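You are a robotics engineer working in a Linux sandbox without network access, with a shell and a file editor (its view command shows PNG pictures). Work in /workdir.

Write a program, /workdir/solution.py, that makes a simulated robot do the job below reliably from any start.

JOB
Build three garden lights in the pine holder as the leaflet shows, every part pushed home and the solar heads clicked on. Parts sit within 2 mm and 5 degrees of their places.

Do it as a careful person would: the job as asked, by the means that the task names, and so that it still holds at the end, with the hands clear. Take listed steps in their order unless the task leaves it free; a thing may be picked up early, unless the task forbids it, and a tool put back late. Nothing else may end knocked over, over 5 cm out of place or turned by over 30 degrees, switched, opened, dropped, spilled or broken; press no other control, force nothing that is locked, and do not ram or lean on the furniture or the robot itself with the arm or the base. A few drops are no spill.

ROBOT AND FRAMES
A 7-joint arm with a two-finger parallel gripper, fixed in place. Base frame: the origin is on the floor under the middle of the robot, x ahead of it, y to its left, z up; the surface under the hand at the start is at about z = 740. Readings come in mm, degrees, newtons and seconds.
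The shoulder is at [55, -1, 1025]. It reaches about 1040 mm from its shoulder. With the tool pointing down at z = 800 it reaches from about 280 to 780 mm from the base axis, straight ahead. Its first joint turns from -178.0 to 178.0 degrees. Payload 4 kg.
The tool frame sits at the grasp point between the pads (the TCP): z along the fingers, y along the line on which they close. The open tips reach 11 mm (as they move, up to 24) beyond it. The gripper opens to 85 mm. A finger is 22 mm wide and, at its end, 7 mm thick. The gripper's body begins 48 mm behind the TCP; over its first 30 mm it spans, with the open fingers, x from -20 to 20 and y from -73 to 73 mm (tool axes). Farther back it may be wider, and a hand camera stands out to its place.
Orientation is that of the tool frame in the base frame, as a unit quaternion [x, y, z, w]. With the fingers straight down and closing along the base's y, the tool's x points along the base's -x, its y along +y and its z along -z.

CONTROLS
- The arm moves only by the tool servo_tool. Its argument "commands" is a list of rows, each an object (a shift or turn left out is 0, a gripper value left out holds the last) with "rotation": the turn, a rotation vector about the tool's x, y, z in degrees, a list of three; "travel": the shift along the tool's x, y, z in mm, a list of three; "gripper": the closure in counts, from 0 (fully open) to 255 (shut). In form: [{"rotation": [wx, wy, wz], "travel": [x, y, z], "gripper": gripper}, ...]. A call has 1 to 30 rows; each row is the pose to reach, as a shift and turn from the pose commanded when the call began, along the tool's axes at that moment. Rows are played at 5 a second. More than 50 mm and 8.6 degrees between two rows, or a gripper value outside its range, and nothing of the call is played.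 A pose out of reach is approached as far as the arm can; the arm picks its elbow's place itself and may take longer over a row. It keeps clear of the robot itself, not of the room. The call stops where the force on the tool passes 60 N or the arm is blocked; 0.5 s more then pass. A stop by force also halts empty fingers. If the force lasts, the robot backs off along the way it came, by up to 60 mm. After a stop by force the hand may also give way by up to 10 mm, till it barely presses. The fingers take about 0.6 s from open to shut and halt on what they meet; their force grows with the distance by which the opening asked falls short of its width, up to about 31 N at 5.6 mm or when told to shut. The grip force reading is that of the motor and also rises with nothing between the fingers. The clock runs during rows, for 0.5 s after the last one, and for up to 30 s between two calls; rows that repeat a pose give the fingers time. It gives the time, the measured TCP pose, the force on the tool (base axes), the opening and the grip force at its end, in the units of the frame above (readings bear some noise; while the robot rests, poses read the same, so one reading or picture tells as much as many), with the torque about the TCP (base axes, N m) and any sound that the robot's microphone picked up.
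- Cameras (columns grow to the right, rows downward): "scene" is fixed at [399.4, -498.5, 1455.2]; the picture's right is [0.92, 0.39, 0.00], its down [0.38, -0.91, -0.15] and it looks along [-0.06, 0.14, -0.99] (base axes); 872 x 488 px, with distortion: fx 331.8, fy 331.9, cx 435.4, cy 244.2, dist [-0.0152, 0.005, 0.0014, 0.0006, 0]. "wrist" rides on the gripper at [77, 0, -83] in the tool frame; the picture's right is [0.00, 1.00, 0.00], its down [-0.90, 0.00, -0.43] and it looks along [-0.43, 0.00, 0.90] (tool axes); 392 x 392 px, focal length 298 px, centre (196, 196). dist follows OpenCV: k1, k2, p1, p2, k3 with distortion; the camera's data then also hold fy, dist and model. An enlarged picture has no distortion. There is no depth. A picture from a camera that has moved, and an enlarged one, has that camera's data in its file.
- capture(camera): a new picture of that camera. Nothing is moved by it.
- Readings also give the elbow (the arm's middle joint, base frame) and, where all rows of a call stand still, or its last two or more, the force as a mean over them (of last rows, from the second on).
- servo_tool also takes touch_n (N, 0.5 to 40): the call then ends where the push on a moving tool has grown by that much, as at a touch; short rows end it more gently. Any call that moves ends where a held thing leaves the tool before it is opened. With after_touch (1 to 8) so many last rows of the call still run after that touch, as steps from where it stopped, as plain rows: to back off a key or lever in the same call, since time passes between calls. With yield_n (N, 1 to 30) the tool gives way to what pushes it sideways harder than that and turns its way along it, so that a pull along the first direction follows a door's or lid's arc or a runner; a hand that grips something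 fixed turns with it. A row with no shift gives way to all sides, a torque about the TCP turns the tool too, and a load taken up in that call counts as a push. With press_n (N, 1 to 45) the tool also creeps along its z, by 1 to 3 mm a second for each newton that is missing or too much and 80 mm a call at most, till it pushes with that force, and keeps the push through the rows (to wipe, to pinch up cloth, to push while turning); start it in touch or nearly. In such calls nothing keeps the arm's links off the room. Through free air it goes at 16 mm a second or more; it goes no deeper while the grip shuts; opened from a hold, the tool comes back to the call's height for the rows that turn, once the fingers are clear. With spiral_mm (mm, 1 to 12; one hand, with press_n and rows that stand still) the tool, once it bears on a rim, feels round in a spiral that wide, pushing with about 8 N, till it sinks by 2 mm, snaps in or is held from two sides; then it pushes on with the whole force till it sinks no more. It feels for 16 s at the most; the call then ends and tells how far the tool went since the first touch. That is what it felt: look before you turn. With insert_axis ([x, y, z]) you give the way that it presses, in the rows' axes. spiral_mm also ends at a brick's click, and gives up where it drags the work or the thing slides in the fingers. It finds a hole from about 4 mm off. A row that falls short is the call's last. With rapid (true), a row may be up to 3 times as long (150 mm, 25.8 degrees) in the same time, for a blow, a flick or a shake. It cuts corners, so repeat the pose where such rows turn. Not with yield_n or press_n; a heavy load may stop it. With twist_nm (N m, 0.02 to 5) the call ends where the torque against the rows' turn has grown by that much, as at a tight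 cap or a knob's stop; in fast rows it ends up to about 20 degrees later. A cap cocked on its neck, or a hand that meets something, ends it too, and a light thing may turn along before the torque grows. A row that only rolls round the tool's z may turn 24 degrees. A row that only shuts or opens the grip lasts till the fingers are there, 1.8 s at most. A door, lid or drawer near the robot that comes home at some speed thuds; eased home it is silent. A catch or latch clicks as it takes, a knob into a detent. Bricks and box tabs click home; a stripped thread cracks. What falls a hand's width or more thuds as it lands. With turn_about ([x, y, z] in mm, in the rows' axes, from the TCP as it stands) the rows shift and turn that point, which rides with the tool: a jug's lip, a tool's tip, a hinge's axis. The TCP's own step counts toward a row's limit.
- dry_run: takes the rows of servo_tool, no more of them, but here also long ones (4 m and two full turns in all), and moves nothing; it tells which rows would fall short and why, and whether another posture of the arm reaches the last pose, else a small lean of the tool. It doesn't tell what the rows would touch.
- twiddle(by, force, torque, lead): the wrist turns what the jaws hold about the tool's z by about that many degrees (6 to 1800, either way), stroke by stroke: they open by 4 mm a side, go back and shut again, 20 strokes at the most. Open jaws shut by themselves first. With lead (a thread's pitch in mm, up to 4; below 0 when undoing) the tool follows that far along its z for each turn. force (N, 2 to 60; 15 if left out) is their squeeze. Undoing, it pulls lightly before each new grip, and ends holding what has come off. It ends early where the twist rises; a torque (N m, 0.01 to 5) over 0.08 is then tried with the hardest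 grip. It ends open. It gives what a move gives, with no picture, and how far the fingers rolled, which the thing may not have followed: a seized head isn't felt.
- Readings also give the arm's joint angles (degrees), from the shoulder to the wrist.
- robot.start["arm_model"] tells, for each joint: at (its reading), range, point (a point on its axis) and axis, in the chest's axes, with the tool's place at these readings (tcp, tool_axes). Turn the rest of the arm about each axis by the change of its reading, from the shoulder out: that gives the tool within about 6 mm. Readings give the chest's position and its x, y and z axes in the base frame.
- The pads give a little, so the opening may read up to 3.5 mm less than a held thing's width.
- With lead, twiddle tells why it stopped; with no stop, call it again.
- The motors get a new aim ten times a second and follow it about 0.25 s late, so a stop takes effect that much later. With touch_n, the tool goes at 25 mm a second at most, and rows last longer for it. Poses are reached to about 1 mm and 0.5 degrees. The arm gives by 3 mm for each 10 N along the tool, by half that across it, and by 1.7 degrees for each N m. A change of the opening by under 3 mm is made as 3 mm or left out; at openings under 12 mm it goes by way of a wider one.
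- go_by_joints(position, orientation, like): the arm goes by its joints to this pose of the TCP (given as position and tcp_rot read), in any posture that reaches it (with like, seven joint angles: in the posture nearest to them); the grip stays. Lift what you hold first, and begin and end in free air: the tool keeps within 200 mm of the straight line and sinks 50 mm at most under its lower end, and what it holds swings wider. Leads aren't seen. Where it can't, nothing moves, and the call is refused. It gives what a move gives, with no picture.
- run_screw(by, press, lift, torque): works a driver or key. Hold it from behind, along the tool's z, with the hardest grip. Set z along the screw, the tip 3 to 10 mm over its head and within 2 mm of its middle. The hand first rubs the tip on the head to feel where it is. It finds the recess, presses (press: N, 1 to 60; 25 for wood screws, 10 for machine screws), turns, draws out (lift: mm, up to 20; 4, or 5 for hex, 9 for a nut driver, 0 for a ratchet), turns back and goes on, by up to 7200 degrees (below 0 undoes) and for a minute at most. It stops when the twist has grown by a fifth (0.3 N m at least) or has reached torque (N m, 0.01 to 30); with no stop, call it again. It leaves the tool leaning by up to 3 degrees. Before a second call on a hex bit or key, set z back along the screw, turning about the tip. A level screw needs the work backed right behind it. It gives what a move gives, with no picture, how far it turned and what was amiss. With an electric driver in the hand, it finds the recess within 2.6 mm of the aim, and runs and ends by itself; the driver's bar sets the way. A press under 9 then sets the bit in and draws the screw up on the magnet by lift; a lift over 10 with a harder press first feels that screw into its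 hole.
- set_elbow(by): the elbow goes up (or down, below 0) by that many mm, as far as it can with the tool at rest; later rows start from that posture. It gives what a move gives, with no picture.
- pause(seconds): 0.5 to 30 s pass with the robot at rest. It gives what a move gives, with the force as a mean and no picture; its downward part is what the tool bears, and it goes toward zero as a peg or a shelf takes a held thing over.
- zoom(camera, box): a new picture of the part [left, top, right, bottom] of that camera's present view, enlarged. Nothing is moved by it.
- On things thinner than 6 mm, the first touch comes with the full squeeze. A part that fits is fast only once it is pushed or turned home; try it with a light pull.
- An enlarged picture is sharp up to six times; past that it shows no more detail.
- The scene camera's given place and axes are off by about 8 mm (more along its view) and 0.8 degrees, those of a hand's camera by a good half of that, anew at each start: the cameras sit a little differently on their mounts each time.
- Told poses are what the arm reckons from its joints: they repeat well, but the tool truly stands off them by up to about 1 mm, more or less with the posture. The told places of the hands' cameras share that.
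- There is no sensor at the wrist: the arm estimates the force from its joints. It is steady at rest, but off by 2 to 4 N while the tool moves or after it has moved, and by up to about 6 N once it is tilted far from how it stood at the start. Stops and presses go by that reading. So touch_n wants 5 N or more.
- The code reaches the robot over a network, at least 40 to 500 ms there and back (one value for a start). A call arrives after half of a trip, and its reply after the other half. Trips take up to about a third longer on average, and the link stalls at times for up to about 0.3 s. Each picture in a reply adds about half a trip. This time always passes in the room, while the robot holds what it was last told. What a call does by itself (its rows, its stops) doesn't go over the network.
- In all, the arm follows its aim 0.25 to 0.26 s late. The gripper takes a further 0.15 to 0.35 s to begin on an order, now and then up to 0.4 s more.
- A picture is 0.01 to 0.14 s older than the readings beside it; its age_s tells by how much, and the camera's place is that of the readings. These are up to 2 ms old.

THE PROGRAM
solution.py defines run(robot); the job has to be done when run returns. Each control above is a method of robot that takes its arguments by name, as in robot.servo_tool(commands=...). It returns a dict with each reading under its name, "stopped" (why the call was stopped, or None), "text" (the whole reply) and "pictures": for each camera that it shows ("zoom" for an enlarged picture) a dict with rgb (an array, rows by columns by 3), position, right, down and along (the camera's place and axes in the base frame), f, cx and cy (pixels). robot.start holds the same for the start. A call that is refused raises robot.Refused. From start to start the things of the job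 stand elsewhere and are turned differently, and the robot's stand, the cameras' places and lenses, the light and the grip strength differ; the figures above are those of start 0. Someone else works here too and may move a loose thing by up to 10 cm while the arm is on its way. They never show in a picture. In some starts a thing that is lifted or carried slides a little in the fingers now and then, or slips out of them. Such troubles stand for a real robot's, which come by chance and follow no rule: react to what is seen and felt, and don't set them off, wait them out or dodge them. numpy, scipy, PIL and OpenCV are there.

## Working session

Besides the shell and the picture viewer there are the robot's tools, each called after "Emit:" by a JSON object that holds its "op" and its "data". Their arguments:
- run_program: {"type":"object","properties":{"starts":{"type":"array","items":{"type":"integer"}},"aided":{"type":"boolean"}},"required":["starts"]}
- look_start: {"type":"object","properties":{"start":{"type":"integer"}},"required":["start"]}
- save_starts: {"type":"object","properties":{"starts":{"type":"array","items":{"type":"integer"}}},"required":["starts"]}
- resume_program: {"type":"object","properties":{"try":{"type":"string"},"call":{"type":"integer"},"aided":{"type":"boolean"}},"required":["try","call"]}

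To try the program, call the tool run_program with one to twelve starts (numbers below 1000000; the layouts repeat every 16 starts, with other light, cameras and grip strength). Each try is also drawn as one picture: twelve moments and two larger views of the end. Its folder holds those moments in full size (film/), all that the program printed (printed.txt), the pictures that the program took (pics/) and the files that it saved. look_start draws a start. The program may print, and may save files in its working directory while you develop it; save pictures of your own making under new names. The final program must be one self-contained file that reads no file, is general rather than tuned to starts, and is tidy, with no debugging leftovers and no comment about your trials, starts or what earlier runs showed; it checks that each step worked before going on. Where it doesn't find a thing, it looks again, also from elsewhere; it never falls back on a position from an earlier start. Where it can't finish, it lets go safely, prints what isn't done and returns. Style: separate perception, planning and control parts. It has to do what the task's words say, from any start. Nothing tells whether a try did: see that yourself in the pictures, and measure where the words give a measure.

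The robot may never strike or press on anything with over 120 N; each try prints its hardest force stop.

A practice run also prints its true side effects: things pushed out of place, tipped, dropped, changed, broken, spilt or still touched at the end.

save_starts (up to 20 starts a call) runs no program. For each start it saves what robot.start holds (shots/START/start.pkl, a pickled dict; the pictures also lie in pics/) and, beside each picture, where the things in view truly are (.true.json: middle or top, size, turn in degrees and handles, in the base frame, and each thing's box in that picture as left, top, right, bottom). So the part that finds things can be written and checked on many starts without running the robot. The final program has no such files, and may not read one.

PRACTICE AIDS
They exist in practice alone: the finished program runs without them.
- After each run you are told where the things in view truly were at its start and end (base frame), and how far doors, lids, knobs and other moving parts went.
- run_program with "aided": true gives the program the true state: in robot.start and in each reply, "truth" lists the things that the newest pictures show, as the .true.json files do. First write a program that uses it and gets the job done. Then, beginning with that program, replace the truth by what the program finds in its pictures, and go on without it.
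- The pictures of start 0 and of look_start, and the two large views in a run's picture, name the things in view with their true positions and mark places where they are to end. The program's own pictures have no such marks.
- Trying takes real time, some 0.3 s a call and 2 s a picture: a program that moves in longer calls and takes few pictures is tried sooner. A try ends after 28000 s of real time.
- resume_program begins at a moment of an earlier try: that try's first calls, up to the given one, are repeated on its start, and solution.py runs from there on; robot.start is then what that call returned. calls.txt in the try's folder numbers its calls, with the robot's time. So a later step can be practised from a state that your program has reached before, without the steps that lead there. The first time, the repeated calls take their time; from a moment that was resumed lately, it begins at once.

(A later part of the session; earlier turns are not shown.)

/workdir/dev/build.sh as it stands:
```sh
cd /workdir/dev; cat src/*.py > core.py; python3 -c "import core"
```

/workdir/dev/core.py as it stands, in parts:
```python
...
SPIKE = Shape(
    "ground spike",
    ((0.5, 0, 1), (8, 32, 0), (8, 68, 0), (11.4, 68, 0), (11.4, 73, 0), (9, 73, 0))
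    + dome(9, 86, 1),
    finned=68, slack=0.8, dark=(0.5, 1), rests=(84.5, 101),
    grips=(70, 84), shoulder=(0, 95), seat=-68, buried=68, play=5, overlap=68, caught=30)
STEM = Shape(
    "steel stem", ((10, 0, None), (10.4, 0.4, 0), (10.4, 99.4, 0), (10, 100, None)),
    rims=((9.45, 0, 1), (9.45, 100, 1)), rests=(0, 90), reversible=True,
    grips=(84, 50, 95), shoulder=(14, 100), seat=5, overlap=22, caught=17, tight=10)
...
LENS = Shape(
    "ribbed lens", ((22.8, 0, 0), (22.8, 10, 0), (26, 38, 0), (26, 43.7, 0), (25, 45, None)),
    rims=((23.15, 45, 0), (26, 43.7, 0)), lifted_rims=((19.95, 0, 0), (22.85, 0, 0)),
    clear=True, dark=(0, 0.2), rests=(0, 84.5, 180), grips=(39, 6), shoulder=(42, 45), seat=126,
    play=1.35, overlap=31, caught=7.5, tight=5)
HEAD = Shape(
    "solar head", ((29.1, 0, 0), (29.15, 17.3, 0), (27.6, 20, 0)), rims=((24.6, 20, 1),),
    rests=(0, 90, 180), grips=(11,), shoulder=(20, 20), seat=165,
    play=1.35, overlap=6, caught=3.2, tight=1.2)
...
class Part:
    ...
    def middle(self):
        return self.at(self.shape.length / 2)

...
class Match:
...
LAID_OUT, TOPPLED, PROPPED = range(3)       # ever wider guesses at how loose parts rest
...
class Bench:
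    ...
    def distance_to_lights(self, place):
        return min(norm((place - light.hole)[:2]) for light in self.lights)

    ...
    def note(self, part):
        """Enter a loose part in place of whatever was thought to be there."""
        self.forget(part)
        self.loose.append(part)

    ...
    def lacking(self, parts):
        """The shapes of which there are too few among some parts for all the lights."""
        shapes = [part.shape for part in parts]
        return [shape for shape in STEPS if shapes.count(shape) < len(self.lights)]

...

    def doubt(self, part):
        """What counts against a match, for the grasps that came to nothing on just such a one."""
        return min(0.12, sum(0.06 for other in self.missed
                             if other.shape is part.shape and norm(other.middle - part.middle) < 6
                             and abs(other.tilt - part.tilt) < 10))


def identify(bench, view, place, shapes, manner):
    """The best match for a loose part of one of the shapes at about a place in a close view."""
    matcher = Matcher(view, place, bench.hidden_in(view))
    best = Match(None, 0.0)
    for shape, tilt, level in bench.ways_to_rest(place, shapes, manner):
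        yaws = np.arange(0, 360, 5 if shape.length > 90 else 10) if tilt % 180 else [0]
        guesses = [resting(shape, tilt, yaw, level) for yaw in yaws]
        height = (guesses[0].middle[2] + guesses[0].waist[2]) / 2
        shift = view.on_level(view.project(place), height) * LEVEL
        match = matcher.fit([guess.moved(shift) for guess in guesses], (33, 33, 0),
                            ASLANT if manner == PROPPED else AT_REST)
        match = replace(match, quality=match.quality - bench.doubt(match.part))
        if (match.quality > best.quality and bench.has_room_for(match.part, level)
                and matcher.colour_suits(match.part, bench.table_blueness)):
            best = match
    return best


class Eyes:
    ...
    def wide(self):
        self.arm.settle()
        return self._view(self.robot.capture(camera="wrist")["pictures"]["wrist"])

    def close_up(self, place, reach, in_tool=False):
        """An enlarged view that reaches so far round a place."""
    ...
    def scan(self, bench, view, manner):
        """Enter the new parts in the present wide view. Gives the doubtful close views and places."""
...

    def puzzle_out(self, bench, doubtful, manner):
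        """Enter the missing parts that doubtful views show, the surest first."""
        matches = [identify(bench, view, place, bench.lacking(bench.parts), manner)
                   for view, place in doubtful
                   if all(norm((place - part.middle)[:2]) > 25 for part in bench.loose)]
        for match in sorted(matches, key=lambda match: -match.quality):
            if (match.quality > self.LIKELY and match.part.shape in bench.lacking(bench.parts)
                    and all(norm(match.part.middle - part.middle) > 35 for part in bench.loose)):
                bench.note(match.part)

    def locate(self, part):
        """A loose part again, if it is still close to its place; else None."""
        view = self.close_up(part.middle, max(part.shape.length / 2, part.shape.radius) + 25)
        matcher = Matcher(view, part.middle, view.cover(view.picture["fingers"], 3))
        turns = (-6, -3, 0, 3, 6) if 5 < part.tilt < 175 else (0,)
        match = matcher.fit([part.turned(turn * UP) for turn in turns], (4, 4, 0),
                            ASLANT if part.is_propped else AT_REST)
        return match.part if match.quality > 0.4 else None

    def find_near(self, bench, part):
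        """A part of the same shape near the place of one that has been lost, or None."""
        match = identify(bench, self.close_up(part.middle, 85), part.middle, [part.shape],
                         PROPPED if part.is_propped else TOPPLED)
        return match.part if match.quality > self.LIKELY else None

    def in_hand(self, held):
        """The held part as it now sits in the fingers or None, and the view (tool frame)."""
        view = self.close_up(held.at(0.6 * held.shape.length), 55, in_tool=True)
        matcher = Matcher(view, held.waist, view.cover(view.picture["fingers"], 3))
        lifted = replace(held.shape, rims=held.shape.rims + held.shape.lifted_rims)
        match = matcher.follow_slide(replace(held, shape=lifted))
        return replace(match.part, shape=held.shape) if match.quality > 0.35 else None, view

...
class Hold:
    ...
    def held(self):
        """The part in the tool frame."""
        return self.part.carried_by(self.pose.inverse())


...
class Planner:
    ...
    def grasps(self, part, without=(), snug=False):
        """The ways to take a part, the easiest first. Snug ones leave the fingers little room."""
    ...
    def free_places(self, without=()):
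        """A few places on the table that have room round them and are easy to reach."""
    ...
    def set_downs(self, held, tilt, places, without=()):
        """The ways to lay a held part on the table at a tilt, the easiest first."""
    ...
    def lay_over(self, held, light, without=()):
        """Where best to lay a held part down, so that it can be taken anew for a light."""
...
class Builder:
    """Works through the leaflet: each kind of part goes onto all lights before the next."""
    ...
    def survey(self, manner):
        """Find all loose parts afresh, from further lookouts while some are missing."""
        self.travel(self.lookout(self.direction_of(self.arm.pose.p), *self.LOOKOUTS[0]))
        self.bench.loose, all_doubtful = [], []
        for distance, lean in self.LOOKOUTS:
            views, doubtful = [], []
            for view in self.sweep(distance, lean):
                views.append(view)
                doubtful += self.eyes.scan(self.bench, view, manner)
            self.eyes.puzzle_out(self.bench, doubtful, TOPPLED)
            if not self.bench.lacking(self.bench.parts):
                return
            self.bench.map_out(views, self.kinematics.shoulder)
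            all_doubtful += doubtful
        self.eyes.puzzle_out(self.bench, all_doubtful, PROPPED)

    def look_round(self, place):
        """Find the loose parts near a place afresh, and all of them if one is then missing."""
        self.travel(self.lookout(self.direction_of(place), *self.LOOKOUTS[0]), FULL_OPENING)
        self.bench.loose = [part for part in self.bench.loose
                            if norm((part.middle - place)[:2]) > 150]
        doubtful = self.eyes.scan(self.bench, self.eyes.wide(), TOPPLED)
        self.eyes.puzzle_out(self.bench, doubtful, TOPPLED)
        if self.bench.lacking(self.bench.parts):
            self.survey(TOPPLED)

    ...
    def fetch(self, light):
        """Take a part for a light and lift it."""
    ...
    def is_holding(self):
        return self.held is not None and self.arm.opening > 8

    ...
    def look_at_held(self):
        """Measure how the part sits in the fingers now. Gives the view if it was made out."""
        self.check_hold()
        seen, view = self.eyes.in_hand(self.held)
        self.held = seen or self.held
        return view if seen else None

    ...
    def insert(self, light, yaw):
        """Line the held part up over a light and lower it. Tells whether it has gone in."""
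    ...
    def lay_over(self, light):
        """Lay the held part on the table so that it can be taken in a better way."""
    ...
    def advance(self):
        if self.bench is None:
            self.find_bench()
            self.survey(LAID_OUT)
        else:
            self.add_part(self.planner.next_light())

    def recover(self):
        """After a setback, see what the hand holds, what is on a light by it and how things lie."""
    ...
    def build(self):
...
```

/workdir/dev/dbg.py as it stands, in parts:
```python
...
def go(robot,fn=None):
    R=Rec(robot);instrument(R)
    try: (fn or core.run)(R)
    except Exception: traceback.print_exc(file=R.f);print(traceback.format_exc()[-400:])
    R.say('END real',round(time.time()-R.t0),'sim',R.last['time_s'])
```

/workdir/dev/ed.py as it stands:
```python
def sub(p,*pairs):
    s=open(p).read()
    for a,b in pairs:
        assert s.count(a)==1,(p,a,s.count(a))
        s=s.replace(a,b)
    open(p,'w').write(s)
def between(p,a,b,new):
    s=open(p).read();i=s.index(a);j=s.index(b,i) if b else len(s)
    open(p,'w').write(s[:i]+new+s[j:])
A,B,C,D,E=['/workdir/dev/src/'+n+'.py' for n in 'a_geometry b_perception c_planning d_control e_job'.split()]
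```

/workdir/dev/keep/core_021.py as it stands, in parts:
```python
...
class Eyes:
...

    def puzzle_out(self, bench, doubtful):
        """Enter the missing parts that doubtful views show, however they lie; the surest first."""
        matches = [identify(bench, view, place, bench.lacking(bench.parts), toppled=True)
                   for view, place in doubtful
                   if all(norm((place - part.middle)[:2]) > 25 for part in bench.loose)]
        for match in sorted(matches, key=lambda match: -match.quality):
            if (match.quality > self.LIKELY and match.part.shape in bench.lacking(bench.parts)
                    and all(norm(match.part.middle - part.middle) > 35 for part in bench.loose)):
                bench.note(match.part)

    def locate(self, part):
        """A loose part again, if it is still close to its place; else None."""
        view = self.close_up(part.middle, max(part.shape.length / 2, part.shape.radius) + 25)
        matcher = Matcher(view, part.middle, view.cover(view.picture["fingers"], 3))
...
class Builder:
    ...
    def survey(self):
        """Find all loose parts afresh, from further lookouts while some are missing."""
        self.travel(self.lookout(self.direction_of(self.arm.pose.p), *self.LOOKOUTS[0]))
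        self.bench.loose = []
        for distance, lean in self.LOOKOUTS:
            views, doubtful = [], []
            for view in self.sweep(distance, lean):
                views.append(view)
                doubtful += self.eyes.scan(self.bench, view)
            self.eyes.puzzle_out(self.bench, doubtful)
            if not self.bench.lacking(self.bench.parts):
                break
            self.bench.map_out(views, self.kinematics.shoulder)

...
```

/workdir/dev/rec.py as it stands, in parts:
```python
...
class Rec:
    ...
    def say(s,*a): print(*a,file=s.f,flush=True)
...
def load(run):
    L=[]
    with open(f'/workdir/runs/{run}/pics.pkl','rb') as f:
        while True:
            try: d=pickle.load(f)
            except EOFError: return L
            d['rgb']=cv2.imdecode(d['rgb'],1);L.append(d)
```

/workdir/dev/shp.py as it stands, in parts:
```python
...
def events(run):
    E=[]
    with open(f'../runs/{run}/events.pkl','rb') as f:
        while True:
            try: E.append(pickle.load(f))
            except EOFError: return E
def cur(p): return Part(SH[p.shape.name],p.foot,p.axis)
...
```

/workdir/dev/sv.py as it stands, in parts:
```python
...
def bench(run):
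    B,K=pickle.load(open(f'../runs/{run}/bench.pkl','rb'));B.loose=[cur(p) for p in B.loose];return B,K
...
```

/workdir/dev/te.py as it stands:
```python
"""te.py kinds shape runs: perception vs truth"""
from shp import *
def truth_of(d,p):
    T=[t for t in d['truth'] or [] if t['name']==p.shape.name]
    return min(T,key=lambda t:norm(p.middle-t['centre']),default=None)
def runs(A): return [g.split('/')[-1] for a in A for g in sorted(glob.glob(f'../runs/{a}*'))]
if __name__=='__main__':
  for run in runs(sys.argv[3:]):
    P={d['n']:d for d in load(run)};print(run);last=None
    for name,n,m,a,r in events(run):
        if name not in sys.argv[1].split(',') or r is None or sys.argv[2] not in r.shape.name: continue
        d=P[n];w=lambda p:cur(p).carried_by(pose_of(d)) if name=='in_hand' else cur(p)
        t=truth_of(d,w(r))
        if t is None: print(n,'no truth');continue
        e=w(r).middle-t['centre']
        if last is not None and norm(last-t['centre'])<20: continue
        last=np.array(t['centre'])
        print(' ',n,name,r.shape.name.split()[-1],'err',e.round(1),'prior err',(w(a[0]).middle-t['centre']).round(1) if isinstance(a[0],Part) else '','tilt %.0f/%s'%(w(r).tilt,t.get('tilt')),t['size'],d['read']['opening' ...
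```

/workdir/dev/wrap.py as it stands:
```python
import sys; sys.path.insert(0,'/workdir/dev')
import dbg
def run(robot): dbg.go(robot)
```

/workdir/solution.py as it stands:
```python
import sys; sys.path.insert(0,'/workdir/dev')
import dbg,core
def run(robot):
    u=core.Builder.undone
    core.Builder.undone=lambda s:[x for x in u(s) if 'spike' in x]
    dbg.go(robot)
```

```bash
cd /workdir/dev; cat > /tmp/e.py <<'EOF'
import sys;sys.path.insert(0,'/workdir/dev')
from ed import *
between(B,"    def doubt(self","def identify",'''    def doubt(self, part):
        """What counts against a match: an odd tilt, and grasps that missed just such a one."""
        misses = sum(other.shape is part.shape and norm(other.middle - part.middle) < 6
                     and abs(other.tilt - part.tilt) < 10 for other in self.missed)
        return 0.1 * part.is_propped + 0.06 * min(misses, 2)


''')
between(B,"    def puzzle_out","    def locate",'''    def puzzle_out(self, bench, doubtful):
        """Enter the missing parts that doubtful views show, however they lie; the surest first."""
        matches = []
        for manner, needed in ((TOPPLED, self.SURE), (PROPPED, self.LIKELY)):
            matches += [identify(bench, view, place, bench.lacking(bench.parts), manner)
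                        for view, place in doubtful
                        if all(norm((place - part.middle)[:2]) > 25 for part in bench.loose)]
            for match in sorted(matches, key=lambda match: -match.quality):
                if (match.quality > needed and match.part.shape in bench.lacking(bench.parts)
                        and all(norm(match.part.middle - part.middle) > 35 for part in bench.loose)):
                    bench.note(match.part)

''')
between(B,"    def find_near","    def in_hand",'''    def find_near(self, bench, part):
        """A part of the same shape near the place of one that has been lost, or None."""
        view, best = self.close_up(part.middle, 85), Match(None, 0.0)
        for manner in (TOPPLED, PROPPED):
            if best.quality < self.SURE:
                best = max(best, identify(bench, view, part.middle, [part.shape], manner),
                           key=lambda match: match.quality)
        return best.part if best.quality > self.LIKELY else None

''')
sub(E,("        self.bench.loose, all_doubtful = [], []\n","        self.bench.loose = []\n"),
("            all_doubtful += doubtful\n        self.eyes.puzzle_out(self.bench, all_doubtful, PROPPED)\n",""),
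("            self.eyes.puzzle_out(self.bench, doubtful, TOPPLED)\n            if not","            self.eyes.puzzle_out(self.bench, doubtful)\n            if not"),
("""        doubtful = self.eyes.scan(self.bench, self.eyes.wide(), TOPPLED)
        self.eyes.puzzle_out(self.bench, doubtful, TOPPLED)
""","""        self.eyes.puzzle_out(self.bench, self.eyes.scan(self.bench, self.eyes.wide(), TOPPLED))
"""))
EOF
python3 /tmp/e.py; ./build.sh; python3 -c "import core"; cp wrap.py ../solution.py
```

```text
(no output)
```

Emit:
{"op": "run_program", "data": {"starts": [64,66,69,70,73,74,75,76], "aided": true}}

```text
start 64: the program ran to its end; ended at 1231 s after 778 calls; force stops 0; side effects: none; picture: runs/022_start64/film.png
truly, at the start (base frame, mm): ground spike middle [599.0, -77.0, 773.0], turned -121.0 degrees; steel stem middle [720.0, -149.0, 802.0], turned -121.0 degrees; reflector base middle [213.0, -381.0, 777.0], turned 116.0 degrees; ribbed lens middle [137.0, -705.0, 762.0], turned 10.0 degrees; ground spike middle [563.0, -137.0, 773.0], turned -121.0 degrees; steel stem middle [684.0, -209.0, 802.0], turned -121.0 degrees; reflector base middle [70.0, -815.0, 777.0], turned -115.0 degrees; ribbed lens middle [314.0, -446.0, 762.0], turned -133.0 degrees; ground spike middle [527.0, -197.0, 773.0], turned -121.0 degrees; steel stem middle [648.0, -270.0, 802.0], turned -121.0 degrees; reflector base middle [425.0, -699.0, 777.0], turned 94.0 degrees; ribbed lens middle [139.0, -522.0, 762.0], turned 150.0 degrees; solar head middle [419.0, -289.0, 750.0], turned -151.0 degrees; solar head middle [-57.0, -720.0, 750.0], turned -79.0 degrees; solar head middle [65.0, -609.0, 750.0], turned 93.0 degrees; parts board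 middle [611.0, -166.0, 756.0], turned -121.0 degrees
truly, at the end (base frame, mm): ground spike middle [470.0, -385.0, 794.0], turned -57.0 degrees; steel stem middle [315.0, -540.0, 870.0], turned -179.0 degrees; reflector base middle [470.0, -385.0, 935.0], turned 146.0 degrees; ribbed lens middle [315.0, -540.0, 963.0], turned 44.0 degrees; ground spike middle [392.0, -463.0, 794.0], turned -80.0 degrees; steel stem middle [392.0, -463.0, 870.0], turned 178.0 degrees; reflector base middle [392.0, -463.0, 935.0], turned -71.0 degrees; ribbed lens middle [392.0, -464.0, 964.0], turned -104.0 degrees; ground spike middle [315.0, -540.0, 794.0], turned 128.0 degrees; steel stem middle [470.0, -385.0, 870.0], turned -136.0 degrees; reflector base middle [315.0, -540.0, 935.0], turned 112.0 degrees; ribbed lens middle [470.0, -386.0, 964.0], turned -179.0 degrees; solar head middle [470.0, -386.0, 990.0], turned -134.0 degrees; solar head middle [315.0, -540.0, 990.0], turned 46.0 degrees; solar head middle [392.0, -464.0, 990.0], turned 45.0 degrees
Setback: the ribbed lens is not between the fingers.
The lights are built.

start 66: the program ran to its end; ended at 1046 s after 729 calls; force stops 0; side effects: none; picture: runs/022_start66/film.png
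truly, at the start (base frame, mm): ground spike middle [515.0, -60.0, 773.0], turned -122.0 degrees; steel stem middle [635.0, -134.0, 802.0], turned -122.0 degrees; reflector base middle [169.0, -534.0, 777.0], turned 80.0 degrees; ribbed lens middle [191.0, -318.0, 762.0], turned 32.0 degrees; ground spike middle [479.0, -119.0, 773.0], turned -122.0 degrees; steel stem middle [598.0, -193.0, 802.0], turned -122.0 degrees; reflector base middle [409.0, -657.0, 777.0], turned -66.0 degrees; ribbed lens middle [99.0, -414.0, 762.0], turned 20.0 degrees; ground spike middle [442.0, -179.0, 773.0], turned -122.0 degrees; steel stem middle [561.0, -253.0, 802.0], turned -122.0 degrees; reflector base middle [238.0, -716.0, 777.0], turned 109.0 degrees; ribbed lens middle [-82.0, -606.0, 762.0], turned 149.0 degrees; solar head middle [264.0, -370.0, 750.0], turned -145.0 degrees; solar head middle [34.0, -504.0, 750.0], turned 159.0 degrees; solar head middle [-90.0, -718.0, 750.0], turned -26.0 degrees
truly, at the end (base frame, mm): ground spike middle [245.0, -541.0, 794.0], turned -91.0 degrees; steel stem middle [245.0, -541.0, 870.0], turned 163.0 degrees; reflector base middle [400.0, -385.0, 935.0], turned -115.0 degrees; ribbed lens middle [245.0, -541.0, 963.0], turned 32.0 degrees; ground spike middle [400.0, -385.0, 794.0], turned 14.0 degrees; steel stem middle [322.0, -463.0, 870.0], turned 178.0 degrees; reflector base middle [245.0, -541.0, 935.0], turned -96.0 degrees; ribbed lens middle [323.0, -464.0, 963.0], turned 48.0 degrees; ground spike middle [322.0, -463.0, 794.0], turned -78.0 degrees; steel stem middle [400.0, -385.0, 870.0], turned -137.0 degrees; reflector base middle [322.0, -464.0, 935.0], turned 124.0 degrees; ribbed lens middle [400.0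, -385.0, 963.0], turned -151.0 degrees; solar head middle [400.0, -385.0, 990.0], turned 45.0 degrees; solar head middle [323.0, -464.0, 990.0], turned -135.0 degrees; solar head middle [245.0, -541.0, 990.0], turned 45.0 degrees
The lights are built.

start 69: the program ran to its end; ended at 1045 s after 730 calls; force stops 0; side effects: none; picture: runs/022_start69/film.png
truly, at the start (base frame, mm): ground spike middle [504.0, 363.0, 773.0], turned -91.0 degrees; steel stem middle [644.0, 360.0, 802.0], turned -91.0 degrees; reflector base middle [824.0, -370.0, 777.0], turned 107.0 degrees; ribbed lens middle [424.0, -227.0, 762.0], turned -75.0 degrees; ground spike middle [502.0, 293.0, 773.0], turned -91.0 degrees; steel stem middle [642.0, 290.0, 802.0], turned -91.0 degrees; reflector base middle [663.0, -121.0, 777.0], turned 126.0 degrees; ribbed lens middle [549.0, -91.0, 762.0], turned 11.0 degrees; ground spike middle [500.0, 223.0, 773.0], turned -91.0 degrees; steel stem middle [641.0, 220.0, 802.0], turned -91.0 degrees; reflector base middle [564.0, -322.0, 777.0], turned 12.0 degrees; ribbed lens middle [543.0, -205.0, 762.0], turned -166.0 degrees; solar head middle [423.0, -426.0, 750.0], turned -134.0 degrees; solar head middle [543.0, -527.0, 750.0], turned 91.0 degrees; solar head middle [447.0, -107.0, 750.0], turned 64.0 degrees
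truly, at the end (base frame, mm): ground spike middle [604.0, -160.0, 794.0], turned 55.0 degrees; steel stem middle [605.0, 60.0, 870.0], turned -121.0 degrees; reflector base middle [605.0, -161.0, 935.0], turned 136.0 degrees; ribbed lens middle [605.0, -161.0, 963.0], turned -59.0 degrees; ground spike middle [605.0, -51.0, 794.0], turned 56.0 degrees; steel stem middle [604.0, -160.0, 870.0], turned -137.0 degrees; reflector base middle [605.0, 60.0, 935.0], turned 112.0 degrees; ribbed lens middle [605.0, 60.0, 963.0], turned 12.0 degrees; ground spike middle [605.0, 60.0, 794.0], turned -147.0 degrees; steel stem middle [605.0, -51.0, 870.0], turned -106.0 degrees; reflector base middle [605.0, -51.0, 935.0], turned 42.0 degrees; ribbed lens middle [605.0, -51.0, 964.0], turned -75.0 degrees; solar head middle [606.0, -51.0, 990.0], turned -90.0 degrees; solar head middle [605.0, -161.0, 990.0], turned 90.0 degrees; solar head middle [605.0, 60.0, 990.0], turned 90.0 degrees
Setback: the arm could not rise.
The lights are built.

start 70: the program ran to its end; ended at 1134 s after 753 calls; force stops 0; side effects: none; picture: runs/022_start70/film.png
truly, at the start (base frame, mm): ground spike middle [66.0, 584.0, 773.0], turned -16.0 degrees; steel stem middle [104.0, 720.0, 802.0], turned -16.0 degrees; reflector base middle [558.0, 102.0, 777.0], turned -132.0 degrees; ribbed lens middle [517.0, 217.0, 762.0], turned 145.0 degrees; ground spike middle [134.0, 565.0, 773.0], turned -16.0 degrees; steel stem middle [172.0, 701.0, 802.0], turned -16.0 degrees; reflector base middle [436.0, 336.0, 777.0], turned 37.0 degrees; ribbed lens middle [506.0, 50.0, 762.0], turned -35.0 degrees; ground spike middle [201.0, 547.0, 773.0], turned -16.0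 degrees; steel stem middle [239.0, 682.0, 802.0], turned -16.0 degrees; reflector base middle [579.0, 11.0, 777.0], turned -144.0 degrees; ribbed lens middle [881.0, 190.0, 762.0], turned 139.0 degrees; solar head middle [655.0, 482.0, 750.0], turned 141.0 degrees; solar head middle [311.0, 326.0, 750.0], turned 175.0 degrees; solar head middle [702.0, -82.0, 750.0], turned 116.0 degrees
truly, at the end (base frame, mm): ground spike middle [350.0, 505.0, 794.0], turned -113.0 degrees; steel stem middle [350.0, 505.0, 870.0], turned -46.0 degrees; reflector base middle [506.0, 349.0, 935.0], turned -102.0 degrees; ribbed lens middle [350.0, 506.0, 964.0], turned 173.0 degrees; steel stem middle [427.0, 428.0, 870.0], turned -61.0 degrees; reflector base middle [350.0, 505.0, 935.0], turned 64.0 degrees; ribbed lens middle [427.0, 428.0, 963.0], turned 8.0 degrees; ground spike middle [505.0, 349.0, 794.0], turned -140.0 degrees; steel stem middle [505.0, 349.0, 870.0], turned -46.0 degrees; reflector base middle [427.0, 428.0, 935.0], turned -70.0 degrees; ribbed lens middle [506.0, 349.0, 964.0], turned 169.0 degrees; solar head middle [427.0, 428.0, 990.0], turned 135.0 degrees; solar head middle [506.0, 350.0, 990.0], turned 135.0 degrees; solar head middle [350.0, 506.0, 990.0], turned 136.0 degrees
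The lights are built.

start 73: the program ran to its end; ended at 1152 s after 714 calls; force stops 0; side effects: none; picture: runs/022_start73/film.png
truly, at the start (base frame, mm): ground spike middle [703.0, -22.0, 773.0], turned -132.0 degrees; steel stem middle [807.0, -117.0, 802.0], turned -132.0 degrees; reflector base middle [381.0, -693.0, 777.0], turned -74.0 degrees; ribbed lens middle [428.0, -554.0, 762.0], turned 45.0 degrees; ground spike middle [656.0, -74.0, 773.0], turned -132.0 degrees; steel stem middle [760.0, -168.0, 802.0], turned -132.0 degrees; reflector base middle [25.0, -676.0, 777.0], turned -122.0 degrees; ribbed lens middle [101.0, -482.0, 762.0], turned 17.0 degrees; ground spike middle [609.0, -126.0, 773.0], turned -132.0 degrees; steel stem middle [713.0, -220.0, 802.0], turned -132.0 degrees; reflector base middle [279.0, -438.0, 777.0], turned 2.0 degrees; ribbed lens middle [118.0, -729.0, 762.0], turned 133.0 degrees; solar head middle [359.0, -262.0, 750.0], turned 86.0 degrees; solar head middle [487.0, -471.0, 750.0], turned -8.0 degrees; solar head middle [207.0, -497.0, 750.0], turned -130.0 degrees; parts board middle [697.0, -111.0, 756.0], turned -132.0 degrees
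truly, at the end (base frame, mm): ground spike middle [385.0, -470.0, 794.0], turned 59.0 degrees; steel stem middle [541.0, -314.0, 870.0], turned -146.0 degrees; reflector base middle [385.0, -471.0, 935.0], turned -60.0 degrees; ribbed lens middle [541.0, -314.0, 963.0], turned 45.0 degrees; ground spike middle [463.0, -392.0, 794.0], turned 32.0 degrees; steel stem middle [463.0, -392.0, 870.0], turned -161.0 degrees; reflector base middle [541.0, -314.0, 935.0], turned -61.0 degrees; ribbed lens middle [463.0, -392.0, 963.0], turned 60.0 degrees; ground spike middle [541.0, -314.0, 794.0], turned 45.0 degrees; steel stem middle [385.0, -470.0, 870.0], turned -173.0 degrees; reflector base middle [463.0, -392.0, 935.0], turned 17.0 degrees; ribbed lens middle [385.0, -471.0, 963.0], turned 177.0 degrees; solar head middle [385.0, -471.0, 990.0], turned 45.0 degrees; solar head middle [541.0, -314.0, 990.0], turned -135.0 degrees; solar head middle [463.0, -392.0, 990.0], turned -135.0 degrees
The lights are built.

start 74: the program ran to its end; ended at 1134 s after 768 calls; force stops 0; side effects: none; picture: runs/022_start74/film.png
truly, at the start (base frame, mm): ground spike middle [519.0, 367.0, 773.0], turned -84.0 degrees; steel stem middle [659.0, 381.0, 802.0], turned -84.0 degrees; reflector base middle [425.0, -194.0, 777.0], turned 158.0 degrees; ribbed lens middle [727.0, -344.0, 762.0], turned 92.0 degrees; ground spike middle [526.0, 297.0, 773.0], turned -84.0 degrees; steel stem middle [666.0, 311.0, 802.0], turned -84.0 degrees; reflector base middle [444.0, -474.0, 777.0], turned -50.0 degrees; ribbed lens middle [503.0, 35.0, 762.0], turned -34.0 degrees; ground spike middle [533.0, 228.0, 773.0], turned -84.0 degrees; steel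 stem middle [673.0, 241.0, 802.0], turned -84.0 degrees; reflector base middle [560.0, -273.0, 777.0], turned 55.0 degrees; ribbed lens middle [490.0, -388.0, 762.0], turned -121.0 degrees; solar head middle [528.0, -61.0, 750.0], turned 38.0 degrees; solar head middle [508.0, -177.0, 750.0], turned -175.0 degrees; solar head middle [555.0, -516.0, 750.0], turned 113.0 degrees
truly, at the end (base frame, mm): ground spike middle [604.0, 109.0, 794.0], turned 81.0 degrees; steel stem middle [604.0, 109.0, 870.0], turned -95.0 degrees; reflector base middle [604.0, 0.0, 935.0], turned -168.0 degrees; ribbed lens middle [605.0, -110.0, 963.0], turned 107.0 degrees; ground spike middle [604.0, 0.0, 794.0], turned -145.0 degrees; steel stem middle [604.0, -109.0, 870.0], turned -126.0 degrees; reflector base middle [604.0, -109.0, 935.0], turned -20.0 degrees; ribbed lens middle [605.0, 110.0, 964.0], turned -151.0 degrees; ground spike middle [604.0, -109.0, 794.0], turned -32.0 degrees; steel stem middle [604.0, 0.0, 870.0], turned -98.0 degrees; reflector base middle [604.0, 109.0, 935.0], turned 102.0 degrees; ribbed lens middle [605.0, 0.0, 963.0], turned -76.0 degrees; solar head middle [605.0, 110.0, 990.0], turned 90.0 degrees; solar head middle [605.0, 0.0, 990.0], turned -90.0 degrees; solar head middle [605.0, -110.0, 990.0], turned 90.0 degrees
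Setback: the ribbed lens is not between the fingers.
The lights are built.

start 75: the program ran to its end; ended at 1077 s after 739 calls; force stops 0; side effects: none; picture: runs/022_start75/film.png
truly, at the start (base frame, mm): ground spike middle [462.0, 560.0, 773.0], turned -88.0 degrees; steel stem middle [602.0, 564.0, 802.0], turned -88.0 degrees; reflector base middle [616.0, 118.0, 777.0], turned 120.0 degrees; ribbed lens middle [383.0, -290.0, 762.0], turned 122.0 degrees; ground spike middle [464.0, 490.0, 773.0], turned -88.0 degrees; steel stem middle [604.0, 494.0, 802.0], turned -88.0 degrees; reflector base middle [761.0, -43.0, 777.0], turned 178.0 degrees; ribbed lens middle [500.0, -205.0, 762.0], turned 95.0 degrees; ground spike middle [466.0, 420.0, 773.0], turned -88.0 degrees; steel stem middle [607.0, 424.0, 802.0], turned -88.0 degrees; reflector base middle [688.0, -163.0, 777.0], turned 86.0 degrees; ribbed lens middle [482.0, -297.0, 762.0], turned 121.0 degrees; solar head middle [525.0, -91.0, 750.0], turned 97.0 degrees; solar head middle [459.0, 11.0, 750.0], turned 161.0 degrees; solar head middle [364.0, -157.0, 750.0], turned -108.0 degrees; parts board middle [519.0, 491.0, 756.0], turned -88.0 degrees
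truly, at the end (base frame, mm): ground spike middle [556.0, 41.0, 794.0], turned 127.0 degrees; steel stem middle [555.0, 259.0, 870.0], turned -104.0 degrees; reflector base middle [555.0, 259.0, 935.0], turned -179.0 degrees; ribbed lens middle [555.0, 259.0, 963.0], turned -164.0 degrees; ground spike middle [556.0, 151.0, 794.0], turned -146.0 degrees; steel stem middle [556.0, 151.0, 870.0], turned -119.0 degrees; reflector base middle [556.0, 40.0, 935.0], turned 178.0 degrees; ribbed lens middle [556.0, 151.0, 963.0], turned 141.0 degrees; ground spike middle [555.0, 259.0, 794.0], turned 102.0 degrees; steel stem middle [556.0, 41.0, 870.0], turned -133.0 degrees; reflector base middle [556.0, 151.0, 935.0], turned 116.0 degrees; ribbed lens middle [556.0, 40.0, 963.0], turned 151.0 degrees; solar head middle [556.0, 40.0, 990.0], turned 90.0 degrees; solar head middle [555.0, 259.0, 990.0], turned -90.0 degrees; solar head middle [556.0, 150.0, 990.0], turned -90.0 degrees
Setback: the reflector base is not where it was.
The lights are built.

start 76: the program ran to its end; ended at 1198 s after 802 calls; force stops 0; side effects: none; picture: runs/022_start76/film.png
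truly, at the start (base frame, mm): ground spike middle [476.0, 398.0, 773.0], turned -86.0 degrees; steel stem middle [616.0, 409.0, 802.0], turned -86.0 degrees; reflector base middle [630.0, 31.0, 777.0], turned 164.0 degrees; ribbed lens middle [381.0, -276.0, 762.0], turned -162.0 degrees; ground spike middle [481.0, 328.0, 773.0], turned -86.0 degrees; steel stem middle [621.0, 339.0, 802.0], turned -86.0 degrees; reflector base middle [618.0, -119.0, 777.0], turned 36.0 degrees; ribbed lens middle [747.0, -233.0, 762.0], turned 132.0 degrees; ground spike middle [487.0, 258.0, 773.0], turned -86.0 degrees; steel stem middle [627.0, 269.0, 802.0], turned -86.0 degrees; reflector base middle [477.0, -300.0, 777.0], turned 9.0 degrees; ribbed lens middle [529.0, -434.0, 762.0], turned 82.0 degrees; solar head middle [361.0, -22.0, 750.0], turned -159.0 degrees; solar head middle [426.0, -526.0, 750.0], turned 40.0 degrees; solar head middle [420.0, -136.0, 750.0], turned 90.0 degrees; parts board middle [536.0, 333.0, 756.0], turned -86.0 degrees
truly, at the end (base frame, mm): ground spike middle [555.0, 0.0, 794.0], turned 58.0 degrees; steel stem middle [554.0, 110.0, 870.0], turned -97.0 degrees; reflector base middle [555.0, 0.0, 935.0], turned 166.0 degrees; ribbed lens middle [555.0, 109.0, 964.0], turned -101.0 degrees; ground spike middle [554.0, 110.0, 794.0], turned 3.0 degrees; steel stem middle [555.0, -109.0, 870.0], turned -127.0 degrees; reflector base middle [555.0, 110.0, 935.0], turned 51.0 degrees; ribbed lens middle [555.0, -109.0, 964.0], turned 131.0 degrees; ground spike middle [555.0, -109.0, 794.0], turned -55.0 degrees; steel stem middle [555.0, 0.0, 870.0], turned -110.0 degrees; reflector base middle [555.0, -109.0, 935.0], turned 23.0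 degrees; ribbed lens middle [555.0, 0.0, 963.0], turned 104.0 degrees; solar head middle [556.0, -109.0, 990.0], turned -90.0 degrees; solar head middle [555.0, 109.0, 990.0], turned 91.0 degrees; solar head middle [555.0, 0.0, 990.0], turned 91.0 degrees
Setback: the arm could not rise.
Setback: the arm was stopped on its way.
The lights are built.
```

```bash
cd /workdir/dev; cp core.py keep/core_022.py; cat rf.py; cat > nb.py <<'EOF'
"""nb.py runs: locate failures against truth"""
from te import *
for run in runs(sys.argv[1:]):
    P={d['n']:d for d in load(run)}
    for name,n,m,a,r in events(run):
        if name=='locate' and (r is None or norm(cur(r).waist-cur(a[0]).waist)>3):
            p=cur(a[0]);t=truth_of(P[n],p)
            print(run,n,p.shape.name,'z%.0f'%P[n]['read']['position'][2],None if r is None else (cur(r).middle-p.middle).round(1),'truth off',None if t is None else (t['centre']-p.middle).round(0))
EOF
python3 nb.py 017 018 019_start7 022; for d in ../runs/022*; do echo $d $(grep -c REFUSED $d/log.txt); done; grep -A1 REFUSED ../runs/022_start70/log.txt | sed -E "s/.*like.: (\[[^]]*\]).*/R \1/; s/ t [0-9].* q / /; s/\.[0-9]+//g" | head -50
```

```text
"""refusals and odd postures"""
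import re,glob,sys,numpy as np
for g in [x for a in sys.argv[1:] for x in sorted(glob.glob(f'../runs/{a}*/log.txt'))]:
    prev=None;pend=None;mx=np.zeros(7)
    for l in open(g):
        if 'REFUSED' in l:
            like=eval(re.search(r"'like': (\[[^]]*\])",l).group(1));pend=(l.split()[0],po,prev,[int(round(x)) for x in like],l.split('REFUSED')[1][:14]);continue
        m=re.search(r' t ([0-9.]+) .* o ([0-9.]+) g ([0-9.]+) q (\[[^]]*\])',l)
        if not m: continue
        q=eval(m.group(4));mx=np.maximum(mx,np.abs(q))
        if pend: print(g.split('/')[2],*[str(x).replace(' ','') for x in pend],'got',str(q).replace(' ',''));pend=None
        prev,po=q,float(m.group(2))
    if mx[2]>25 or mx[4]>85: print('   ',g.split('/')[2],'max',mx)
017_start34 312 reflector base z866 None truth off [-58.  50. -13.]
017_start45 137 ground spike z861 [ 2.  -8.3  0.2] truth off [-0. -5. 12.]
017_start45 149 ground spike z782 None truth off [-2.  3. 11.]
017_start46 114 ground spike z791 [-3.2  4.9 -0.2] truth off [ 1. -0. -0.]
018_start48 623 solar head z763 None truth off [-61.  15.   1.]
018_start54 551 ribbed lens z786 None truth off [-56.  -4.  -1.]
018_start59 634 ribbed lens z867 None truth off [ 7. -1. -0.]
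019_start71 595 ribbed lens z787 None truth off [62. 56. -1.]
019_start72 428 reflector base z852 [ 4.   0.9 -0.2] truth off [4. 0. 0.]
019_start72 710 solar head z765 None truth off [ 26. -81.   0.]
022_start64 490 ribbed lens z788 None truth off [-62.  30.  -1.]
022_start74 526 ribbed lens z787 None truth off [-92.   2.  -1.]
022_start75 324 reflector base z866 None truth off [ 37. -77. -12.]
../runs/022_start64 0
../runs/022_start66 0
../runs/022_start69 3
../runs/022_start70 16
../runs/022_start73 0
../runs/022_start74 0
../runs/022_start75 0
../runs/022_start76 0
R [91, 9, 0, 80, 0, 59, -0]
#16 go_by_ [82, 10, -11, 80, 3, 60, -2]  
--
R [91, 9, 0, 80, 0, 59, -0]
#30 go_by_ [83, 10, -10, 80, 3, 60, -3]  
--
R [98, 22, 0, 117, 0, -15, -17]
R [89, 22, -12, 117, 0, -15, -17]
#156 go_by_ [90, 24, -11, 117, -13, -15, -3]  
R [98, 22, 0, 117, -29, -15, 11]
R [89, 22, -12, 117, -29, -15, 11]
#159 go_by_ [92, 23, -9, 118, -37, -18, 21]  
R [99, 22, 0, 118, -59, -15, 40]
#161 go_by_ [93, 23, -8, 118, -62, -18, 45]  
R [99, 22, 0, 118, -89, -16, 70]
#163 go_by_ [90, 23, -11, 119, -86, -21, 69]  
R [99, 27, 0, 120, -70, -18, 50]
#165 go_by_ [92, 28, -9, 120, -72, -22, 54]  
--
R [98, 30, -0, 121, -25, -18, 5]
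#185 go_by_ [94, 31, -6, 122, -31, -20, 12]  
R [98, 29, -0, 120, 0, -15, -20]
#187 go_by_ [96, 30, -4, 121, -3, -15, -16]  
R [99, 17, -0, 113, 0, 15, -17]
R [89, 17, -12, 113, 0, 15, -17]
#190 go_by_ [91, 18, -10, 113, 12, 15, -28]  
R [99, 16, -0, 113, 26, 17, -43]
R [89, 16, -12, 113, 26, 17, -43]
#193 go_by_ [92, 17, -9, 113, 35, 20, -51]  
R [99, 15, 0, 112, 52, 20, -69]
#195 go_by_ [93, 16, -8, 113, 58, 22, -74]  
```

```bash
cd /workdir/dev; cat > wrap_u.py <<'EOF'
"""dev test of the regrasp chain: parts are first set down gently in other rests"""
import sys; sys.path.insert(0,'/workdir/dev')
import dbg,core
from core import *
def turn(b,part,tilt):
    P=b.planner;light=b.bench.lights[0];places=P.free_places([part])[:3];memo={}
    def grasp(_):
        p=min(b.bench.loose,key=lambda o:norm(o.middle-part.middle));out=[]
        for g in P.grasps(p):
            k=(g.part.grip,*(g.held.axis*6).round())
            if k not in memo:
                s=P.set_downs(g.held,tilt,places,[p]);memo[k]=s[0].cost if s else np.inf
            out.append((g.cost+memo[k],g))
        return min(out,key=lambda x:x[0])[1]
    P.next_grasp=grasp;P.lay_over=lambda held,light,without=():P.set_downs(held,tilt,places)[0]
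    try: b.fetch(light);b.look_at_held();b.lay_over(light)
    finally: del P.next_grasp,P.lay_over
    return b.bench.loose[-1]
def job(R):
    b=Builder(R);b.advance()
    for shape,tilts in ((HEAD,(90,180)),(LENS,(84.5,180)),(STEM,(90,)),(SPIKE,(84.5,))):
        p=min((p for p in b.bench.loose if p.shape is shape),key=lambda p:abs(norm(p.middle[:2])-600)-min(200,b.bench.distance_to_lights(p.middle)))
        try:
            for t in tilts: p=turn(b,p,t)
        except (Setback,IndexError,ValueError) as e:
            print('preparing',shape.name,repr(e))
            if b.is_holding(): b.lay_over(b.bench.lights[0])
            b.recover()
    R.say('PREPARED');b.survey(TOPPLED);b.build()
def run(robot): dbg.go(robot,job)
EOF
cp wrap_u.py ../solution.py
```

```text
(no output)
```

Emit:
{"op": "run_program", "data": {"starts": [77,78,80,83], "aided": true}}

```text
start 77: the program ran to its end; ended at 1649 s after 999 calls; force stops 0; side effects: none; picture: runs/023_start77/film.png
truly, at the start (base frame, mm): ground spike middle [528.0, -72.0, 773.0], turned -137.0 degrees; steel stem middle [623.0, -175.0, 802.0], turned -137.0 degrees; reflector base middle [226.0, -481.0, 777.0], turned 102.0 degrees; ribbed lens middle [-2.0, -727.0, 762.0], turned 107.0 degrees; ground spike middle [477.0, -119.0, 773.0], turned -137.0 degrees; steel stem middle [572.0, -223.0, 802.0], turned -137.0 degrees; reflector base middle [331.0, -735.0, 777.0], turned 46.0 degrees; ribbed lens middle [180.0, -391.0, 762.0], turned 143.0 degrees; ground spike middle [425.0, -166.0, 773.0], turned -137.0 degrees; steel stem middle [520.0, -270.0, 802.0], turned -137.0 degrees; reflector base middle [6.0, -592.0, 777.0], turned -155.0 degrees; ribbed lens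 middle [325.0, -618.0, 762.0], turned -45.0 degrees; solar head middle [407.0, -568.0, 750.0], turned 68.0 degrees; solar head middle [-127.0, -709.0, 750.0], turned 129.0 degrees; solar head middle [94.0, -453.0, 750.0], turned 108.0 degrees
truly, at the end (base frame, mm): ground spike middle [244.0, -540.0, 794.0], turned 98.0 degrees; steel stem middle [244.0, -540.0, 870.0], turned 163.0 degrees; reflector base middle [400.0, -385.0, 935.0], turned -118.0 degrees; ribbed lens middle [400.0, -385.0, 963.0], turned 119.0 degrees; ground spike middle [321.0, -463.0, 794.0], turned -1.0 degrees; steel stem middle [321.0, -463.0, 870.0], turned 165.0 degrees; reflector base middle [244.0, -540.0, 935.0], turned 34.0 degrees; ribbed lens middle [244.0, -540.0, 964.0], turned 147.0 degrees; ground spike middle [399.0, -385.0, 794.0], turned 12.0 degrees; steel stem middle [399.0, -385.0, 870.0], turned -152.0 degrees; reflector base middle [321.0, -463.0, 935.0], turned -125.0 degrees; ribbed lens middle [321.0, -463.0, 963.0], turned -45.0 degrees; solar head middle [400.0, -385.0, 990.0], turned 44.0 degrees; solar head middle [244.0, -541.0, 990.0], turned 129.0 degrees; solar head middle [321.0, -463.0, 990.0], turned -136.0 degrees
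preparing solar head IndexError('list index out of range')
preparing ribbed lens IndexError('list index out of range')
preparing steel stem Setback('the arm could not rise')
The lights are built.

start 78: the program ran to its end; ended at 2704 s after 1486 calls; force stops 0; side effects: none; picture: runs/023_start78/film.png
truly, at the start (base frame, mm): ground spike middle [701.0, 3.0, 773.0], turned -153.0 degrees; steel stem middle [766.0, -121.0, 802.0], turned -153.0 degrees; reflector base middle [481.0, -607.0, 777.0], turned -27.0 degrees; ribbed lens middle [100.0, -615.0, 762.0], turned -119.0 degrees; ground spike middle [639.0, -29.0, 773.0], turned -153.0 degrees; steel stem middle [704.0, -154.0, 802.0], turned -153.0 degrees; reflector base middle [383.0, -315.0, 777.0], turned -32.0 degrees; ribbed lens middle [294.0, -273.0, 762.0], turned 6.0 degrees; ground spike middle [577.0, -61.0, 773.0], turned -153.0 degrees; steel stem middle [642.0, -186.0, 802.0], turned -153.0 degrees; reflector base middle [168.0, -708.0, 777.0], turned -136.0 degrees; ribbed lens middle [224.0, -442.0, 762.0], turned -39.0 degrees; solar head middle [93.0, -442.0, 750.0], turned -28.0 degrees; solar head middle [64.0, -705.0, 750.0], turned 127.0 degrees; solar head middle [176.0, -329.0, 750.0], turned 163.0 degrees; dish block middle [389.0, -606.0, 751.0], turned -157.0 degrees
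truly, at the end (base frame, mm): ground spike middle [350.0, -434.0, 794.0], turned 11.0 degrees; steel stem middle [429.0, -357.0, 870.0], turned 178.0 degrees; reflector base middle [351.0, -434.0, 935.0], turned -26.0 degrees; ribbed lens middle [351.0, -434.0, 964.0], turned 105.0 degrees; ground spike middle [429.0, -357.0, 794.0], turned 81.0 degrees; steel stem middle [350.0, -434.0, 870.0], turned 163.0 degrees; reflector base middle [506.0, -280.0, 935.0], turned -35.0 degrees; ribbed lens middle [506.0, -280.0, 963.0], turned 17.0 degrees; ground spike middle [506.0, -280.0, 794.0], turned -18.0 degrees; steel stem middle [506.0, -280.0, 870.0], turned -169.0 degrees; reflector base middle [429.0, -357.0, 935.0], turned -106.0 degrees; ribbed lens middle [429.0, -357.0, 963.0], turned -13.0 degrees; solar head middle [429.0, -357.0, 990.0], turned 45.0 degrees; solar head middle [148.0, -477.0, 769.0], turned 9.0 degrees; solar head middle [506.0, -280.0, 990.0], turned -135.0 degrees
preparing solar head IndexError('list index out of range')
preparing ribbed lens IndexError('list index out of range')
preparing steel stem IndexError('list index out of range')
Setback: the ribbed lens is not between the fingers.
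Not done: the solar head of light 1.

start 80: the program ran to its end; ended at 2414 s after 1448 calls; force stops 0; side effects: none; picture: runs/023_start80/film.png
truly, at the start (base frame, mm): ground spike middle [599.0, -77.0, 773.0], turned -121.0 degrees; steel stem middle [720.0, -149.0, 802.0], turned -121.0 degrees; reflector base middle [213.0, -381.0, 777.0], turned 116.0 degrees; ribbed lens middle [137.0, -705.0, 762.0], turned 10.0 degrees; ground spike middle [563.0, -137.0, 773.0], turned -121.0 degrees; steel stem middle [684.0, -209.0, 802.0], turned -121.0 degrees; reflector base middle [70.0, -815.0, 777.0], turned -115.0 degrees; ribbed lens middle [314.0, -446.0, 762.0], turned -133.0 degrees; ground spike middle [527.0, -197.0, 773.0], turned -121.0 degrees; steel stem middle [648.0, -270.0, 802.0], turned -121.0 degrees; reflector base middle [425.0, -699.0, 777.0], turned 94.0 degrees; ribbed lens middle [139.0, -522.0, 762.0], turned 150.0 degrees; solar head middle [419.0, -289.0, 750.0], turned -151.0 degrees; solar head middle [-57.0, -720.0, 750.0], turned -79.0 degrees; solar head middle [65.0, -609.0, 750.0], turned 93.0 degrees
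truly, at the end (base frame, mm): steel stem middle [393.0, -462.0, 870.0], turned 180.0 degrees; reflector base middle [470.0, -385.0, 935.0], turned 144.0 degrees; ribbed lens middle [393.0, -463.0, 964.0], turned 43.0 degrees; steel stem middle [470.0, -385.0, 870.0], turned -152.0 degrees; reflector base middle [393.0, -462.0, 935.0], turned -68.0 degrees; ribbed lens middle [470.0, -385.0, 963.0], turned -179.0 degrees; ground spike middle [315.0, -540.0, 794.0], turned 125.0 degrees; steel stem middle [315.0, -540.0, 870.0], turned 179.0 degrees; reflector base middle [315.0, -540.0, 935.0], turned 79.0 degrees; solar head middle [315.0, -540.0, 990.0], turned -135.0 degrees; solar head middle [470.0, -385.0, 990.0], turned 45.0 degrees; solar head middle [51.0, -597.0, 769.0], turned 2.0 degrees
preparing solar head IndexError('list index out of range')
preparing ribbed lens IndexError('list index out of range')
preparing steel stem IndexError('list index out of range')
Setback: the fingers met something beside the ribbed lens.
Not done: the solar head of light 2.

start 83: the program ran to its end; ended at 198 s after 119 calls; force stops 0; side effects: none; picture: runs/023_start83/film.png
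truly, at the start (base frame, mm): ground spike middle [665.0, -54.0, 773.0], turned -130.0 degrees; steel stem middle [773.0, -143.0, 802.0], turned -130.0 degrees; reflector base middle [306.0, -323.0, 777.0], turned -126.0 degrees; ribbed lens middle [271.0, -460.0, 762.0], turned -127.0 degrees; ground spike middle [620.0, -108.0, 773.0], turned -130.0 degrees; steel stem middle [729.0, -197.0, 802.0], turned -130.0 degrees; reflector base middle [297.0, -784.0, 777.0], turned 73.0 degrees; ribbed lens middle [179.0, -431.0, 762.0], turned -133.0 degrees; ground spike middle [576.0, -162.0, 773.0], turned -130.0 degrees; steel stem middle [684.0, -251.0, 802.0], turned -130.0 degrees; reflector base middle [244.0, -570.0, 777.0], turned 133.0 degrees; ribbed lens middle [113.0, -608.0, 762.0], turned 13.0 degrees; solar head middle [549.0, -541.0, 750.0], turned 11.0 degrees; solar head middle [455.0, -589.0, 750.0], turned -29.0 degrees; solar head middle [62.0, -703.0, 750.0], turned 170.0 degrees; parts board middle [663.0, -143.0, 756.0], turned -130.0 degrees
truly, at the end (base frame, mm): steel stem middle [773.0, -143.0, 802.0], turned -130.0 degrees; reflector base middle [306.0, -323.0, 777.0], turned -126.0 degrees; ribbed lens middle [271.0, -460.0, 762.0], turned -127.0 degrees; ground spike middle [620.0, -108.0, 773.0], turned -130.0 degrees; steel stem middle [729.0, -197.0, 802.0], turned -130.0 degrees; reflector base middle [297.0, -784.0, 777.0], turned 73.0 degrees; ribbed lens middle [179.0, -431.0, 762.0], turned -133.0 degrees; ground spike middle [576.0, -162.0, 773.0], turned -130.0 degrees; steel stem middle [684.0, -251.0, 802.0], turned -130.0 degrees; reflector base middle [244.0, -570.0, 777.0], turned 133.0 degrees; ribbed lens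 middle [113.0, -608.0, 762.0], turned 13.0 degrees; solar head middle [549.0, -541.0, 750.0], turned 11.0 degrees; solar head middle [455.0, -589.0, 750.0], turned -29.0 degrees; solar head middle [-28.0, -807.0, 750.0], turned -80.0 degrees; parts board middle [663.0, -143.0, 756.0], turned -130.0 degrees; leaflet middle [790.0, -390.0, 873.0], turned -131.0 degrees
preparing solar head Setback('the arm could not rise')
   ~^^^^^^^^^^^^^
  File "/workdir/dev/core.py", line 1883, in lay_over
    self.look_at_held()
    ~~~~~~~~~~~~~~~~~^^
  File "/workdir/dev/core.py", line 1828, in look_at_held
    self.check_hold()
    ~~~~~~~~~~~~~~~^^
  File "/workdir/dev/core.py", line 1824, in check_hold
    raise Setback(f"the {self.held.shape.name} is not in the fingers")
core.Setback: the solar head is not in the fingers
```

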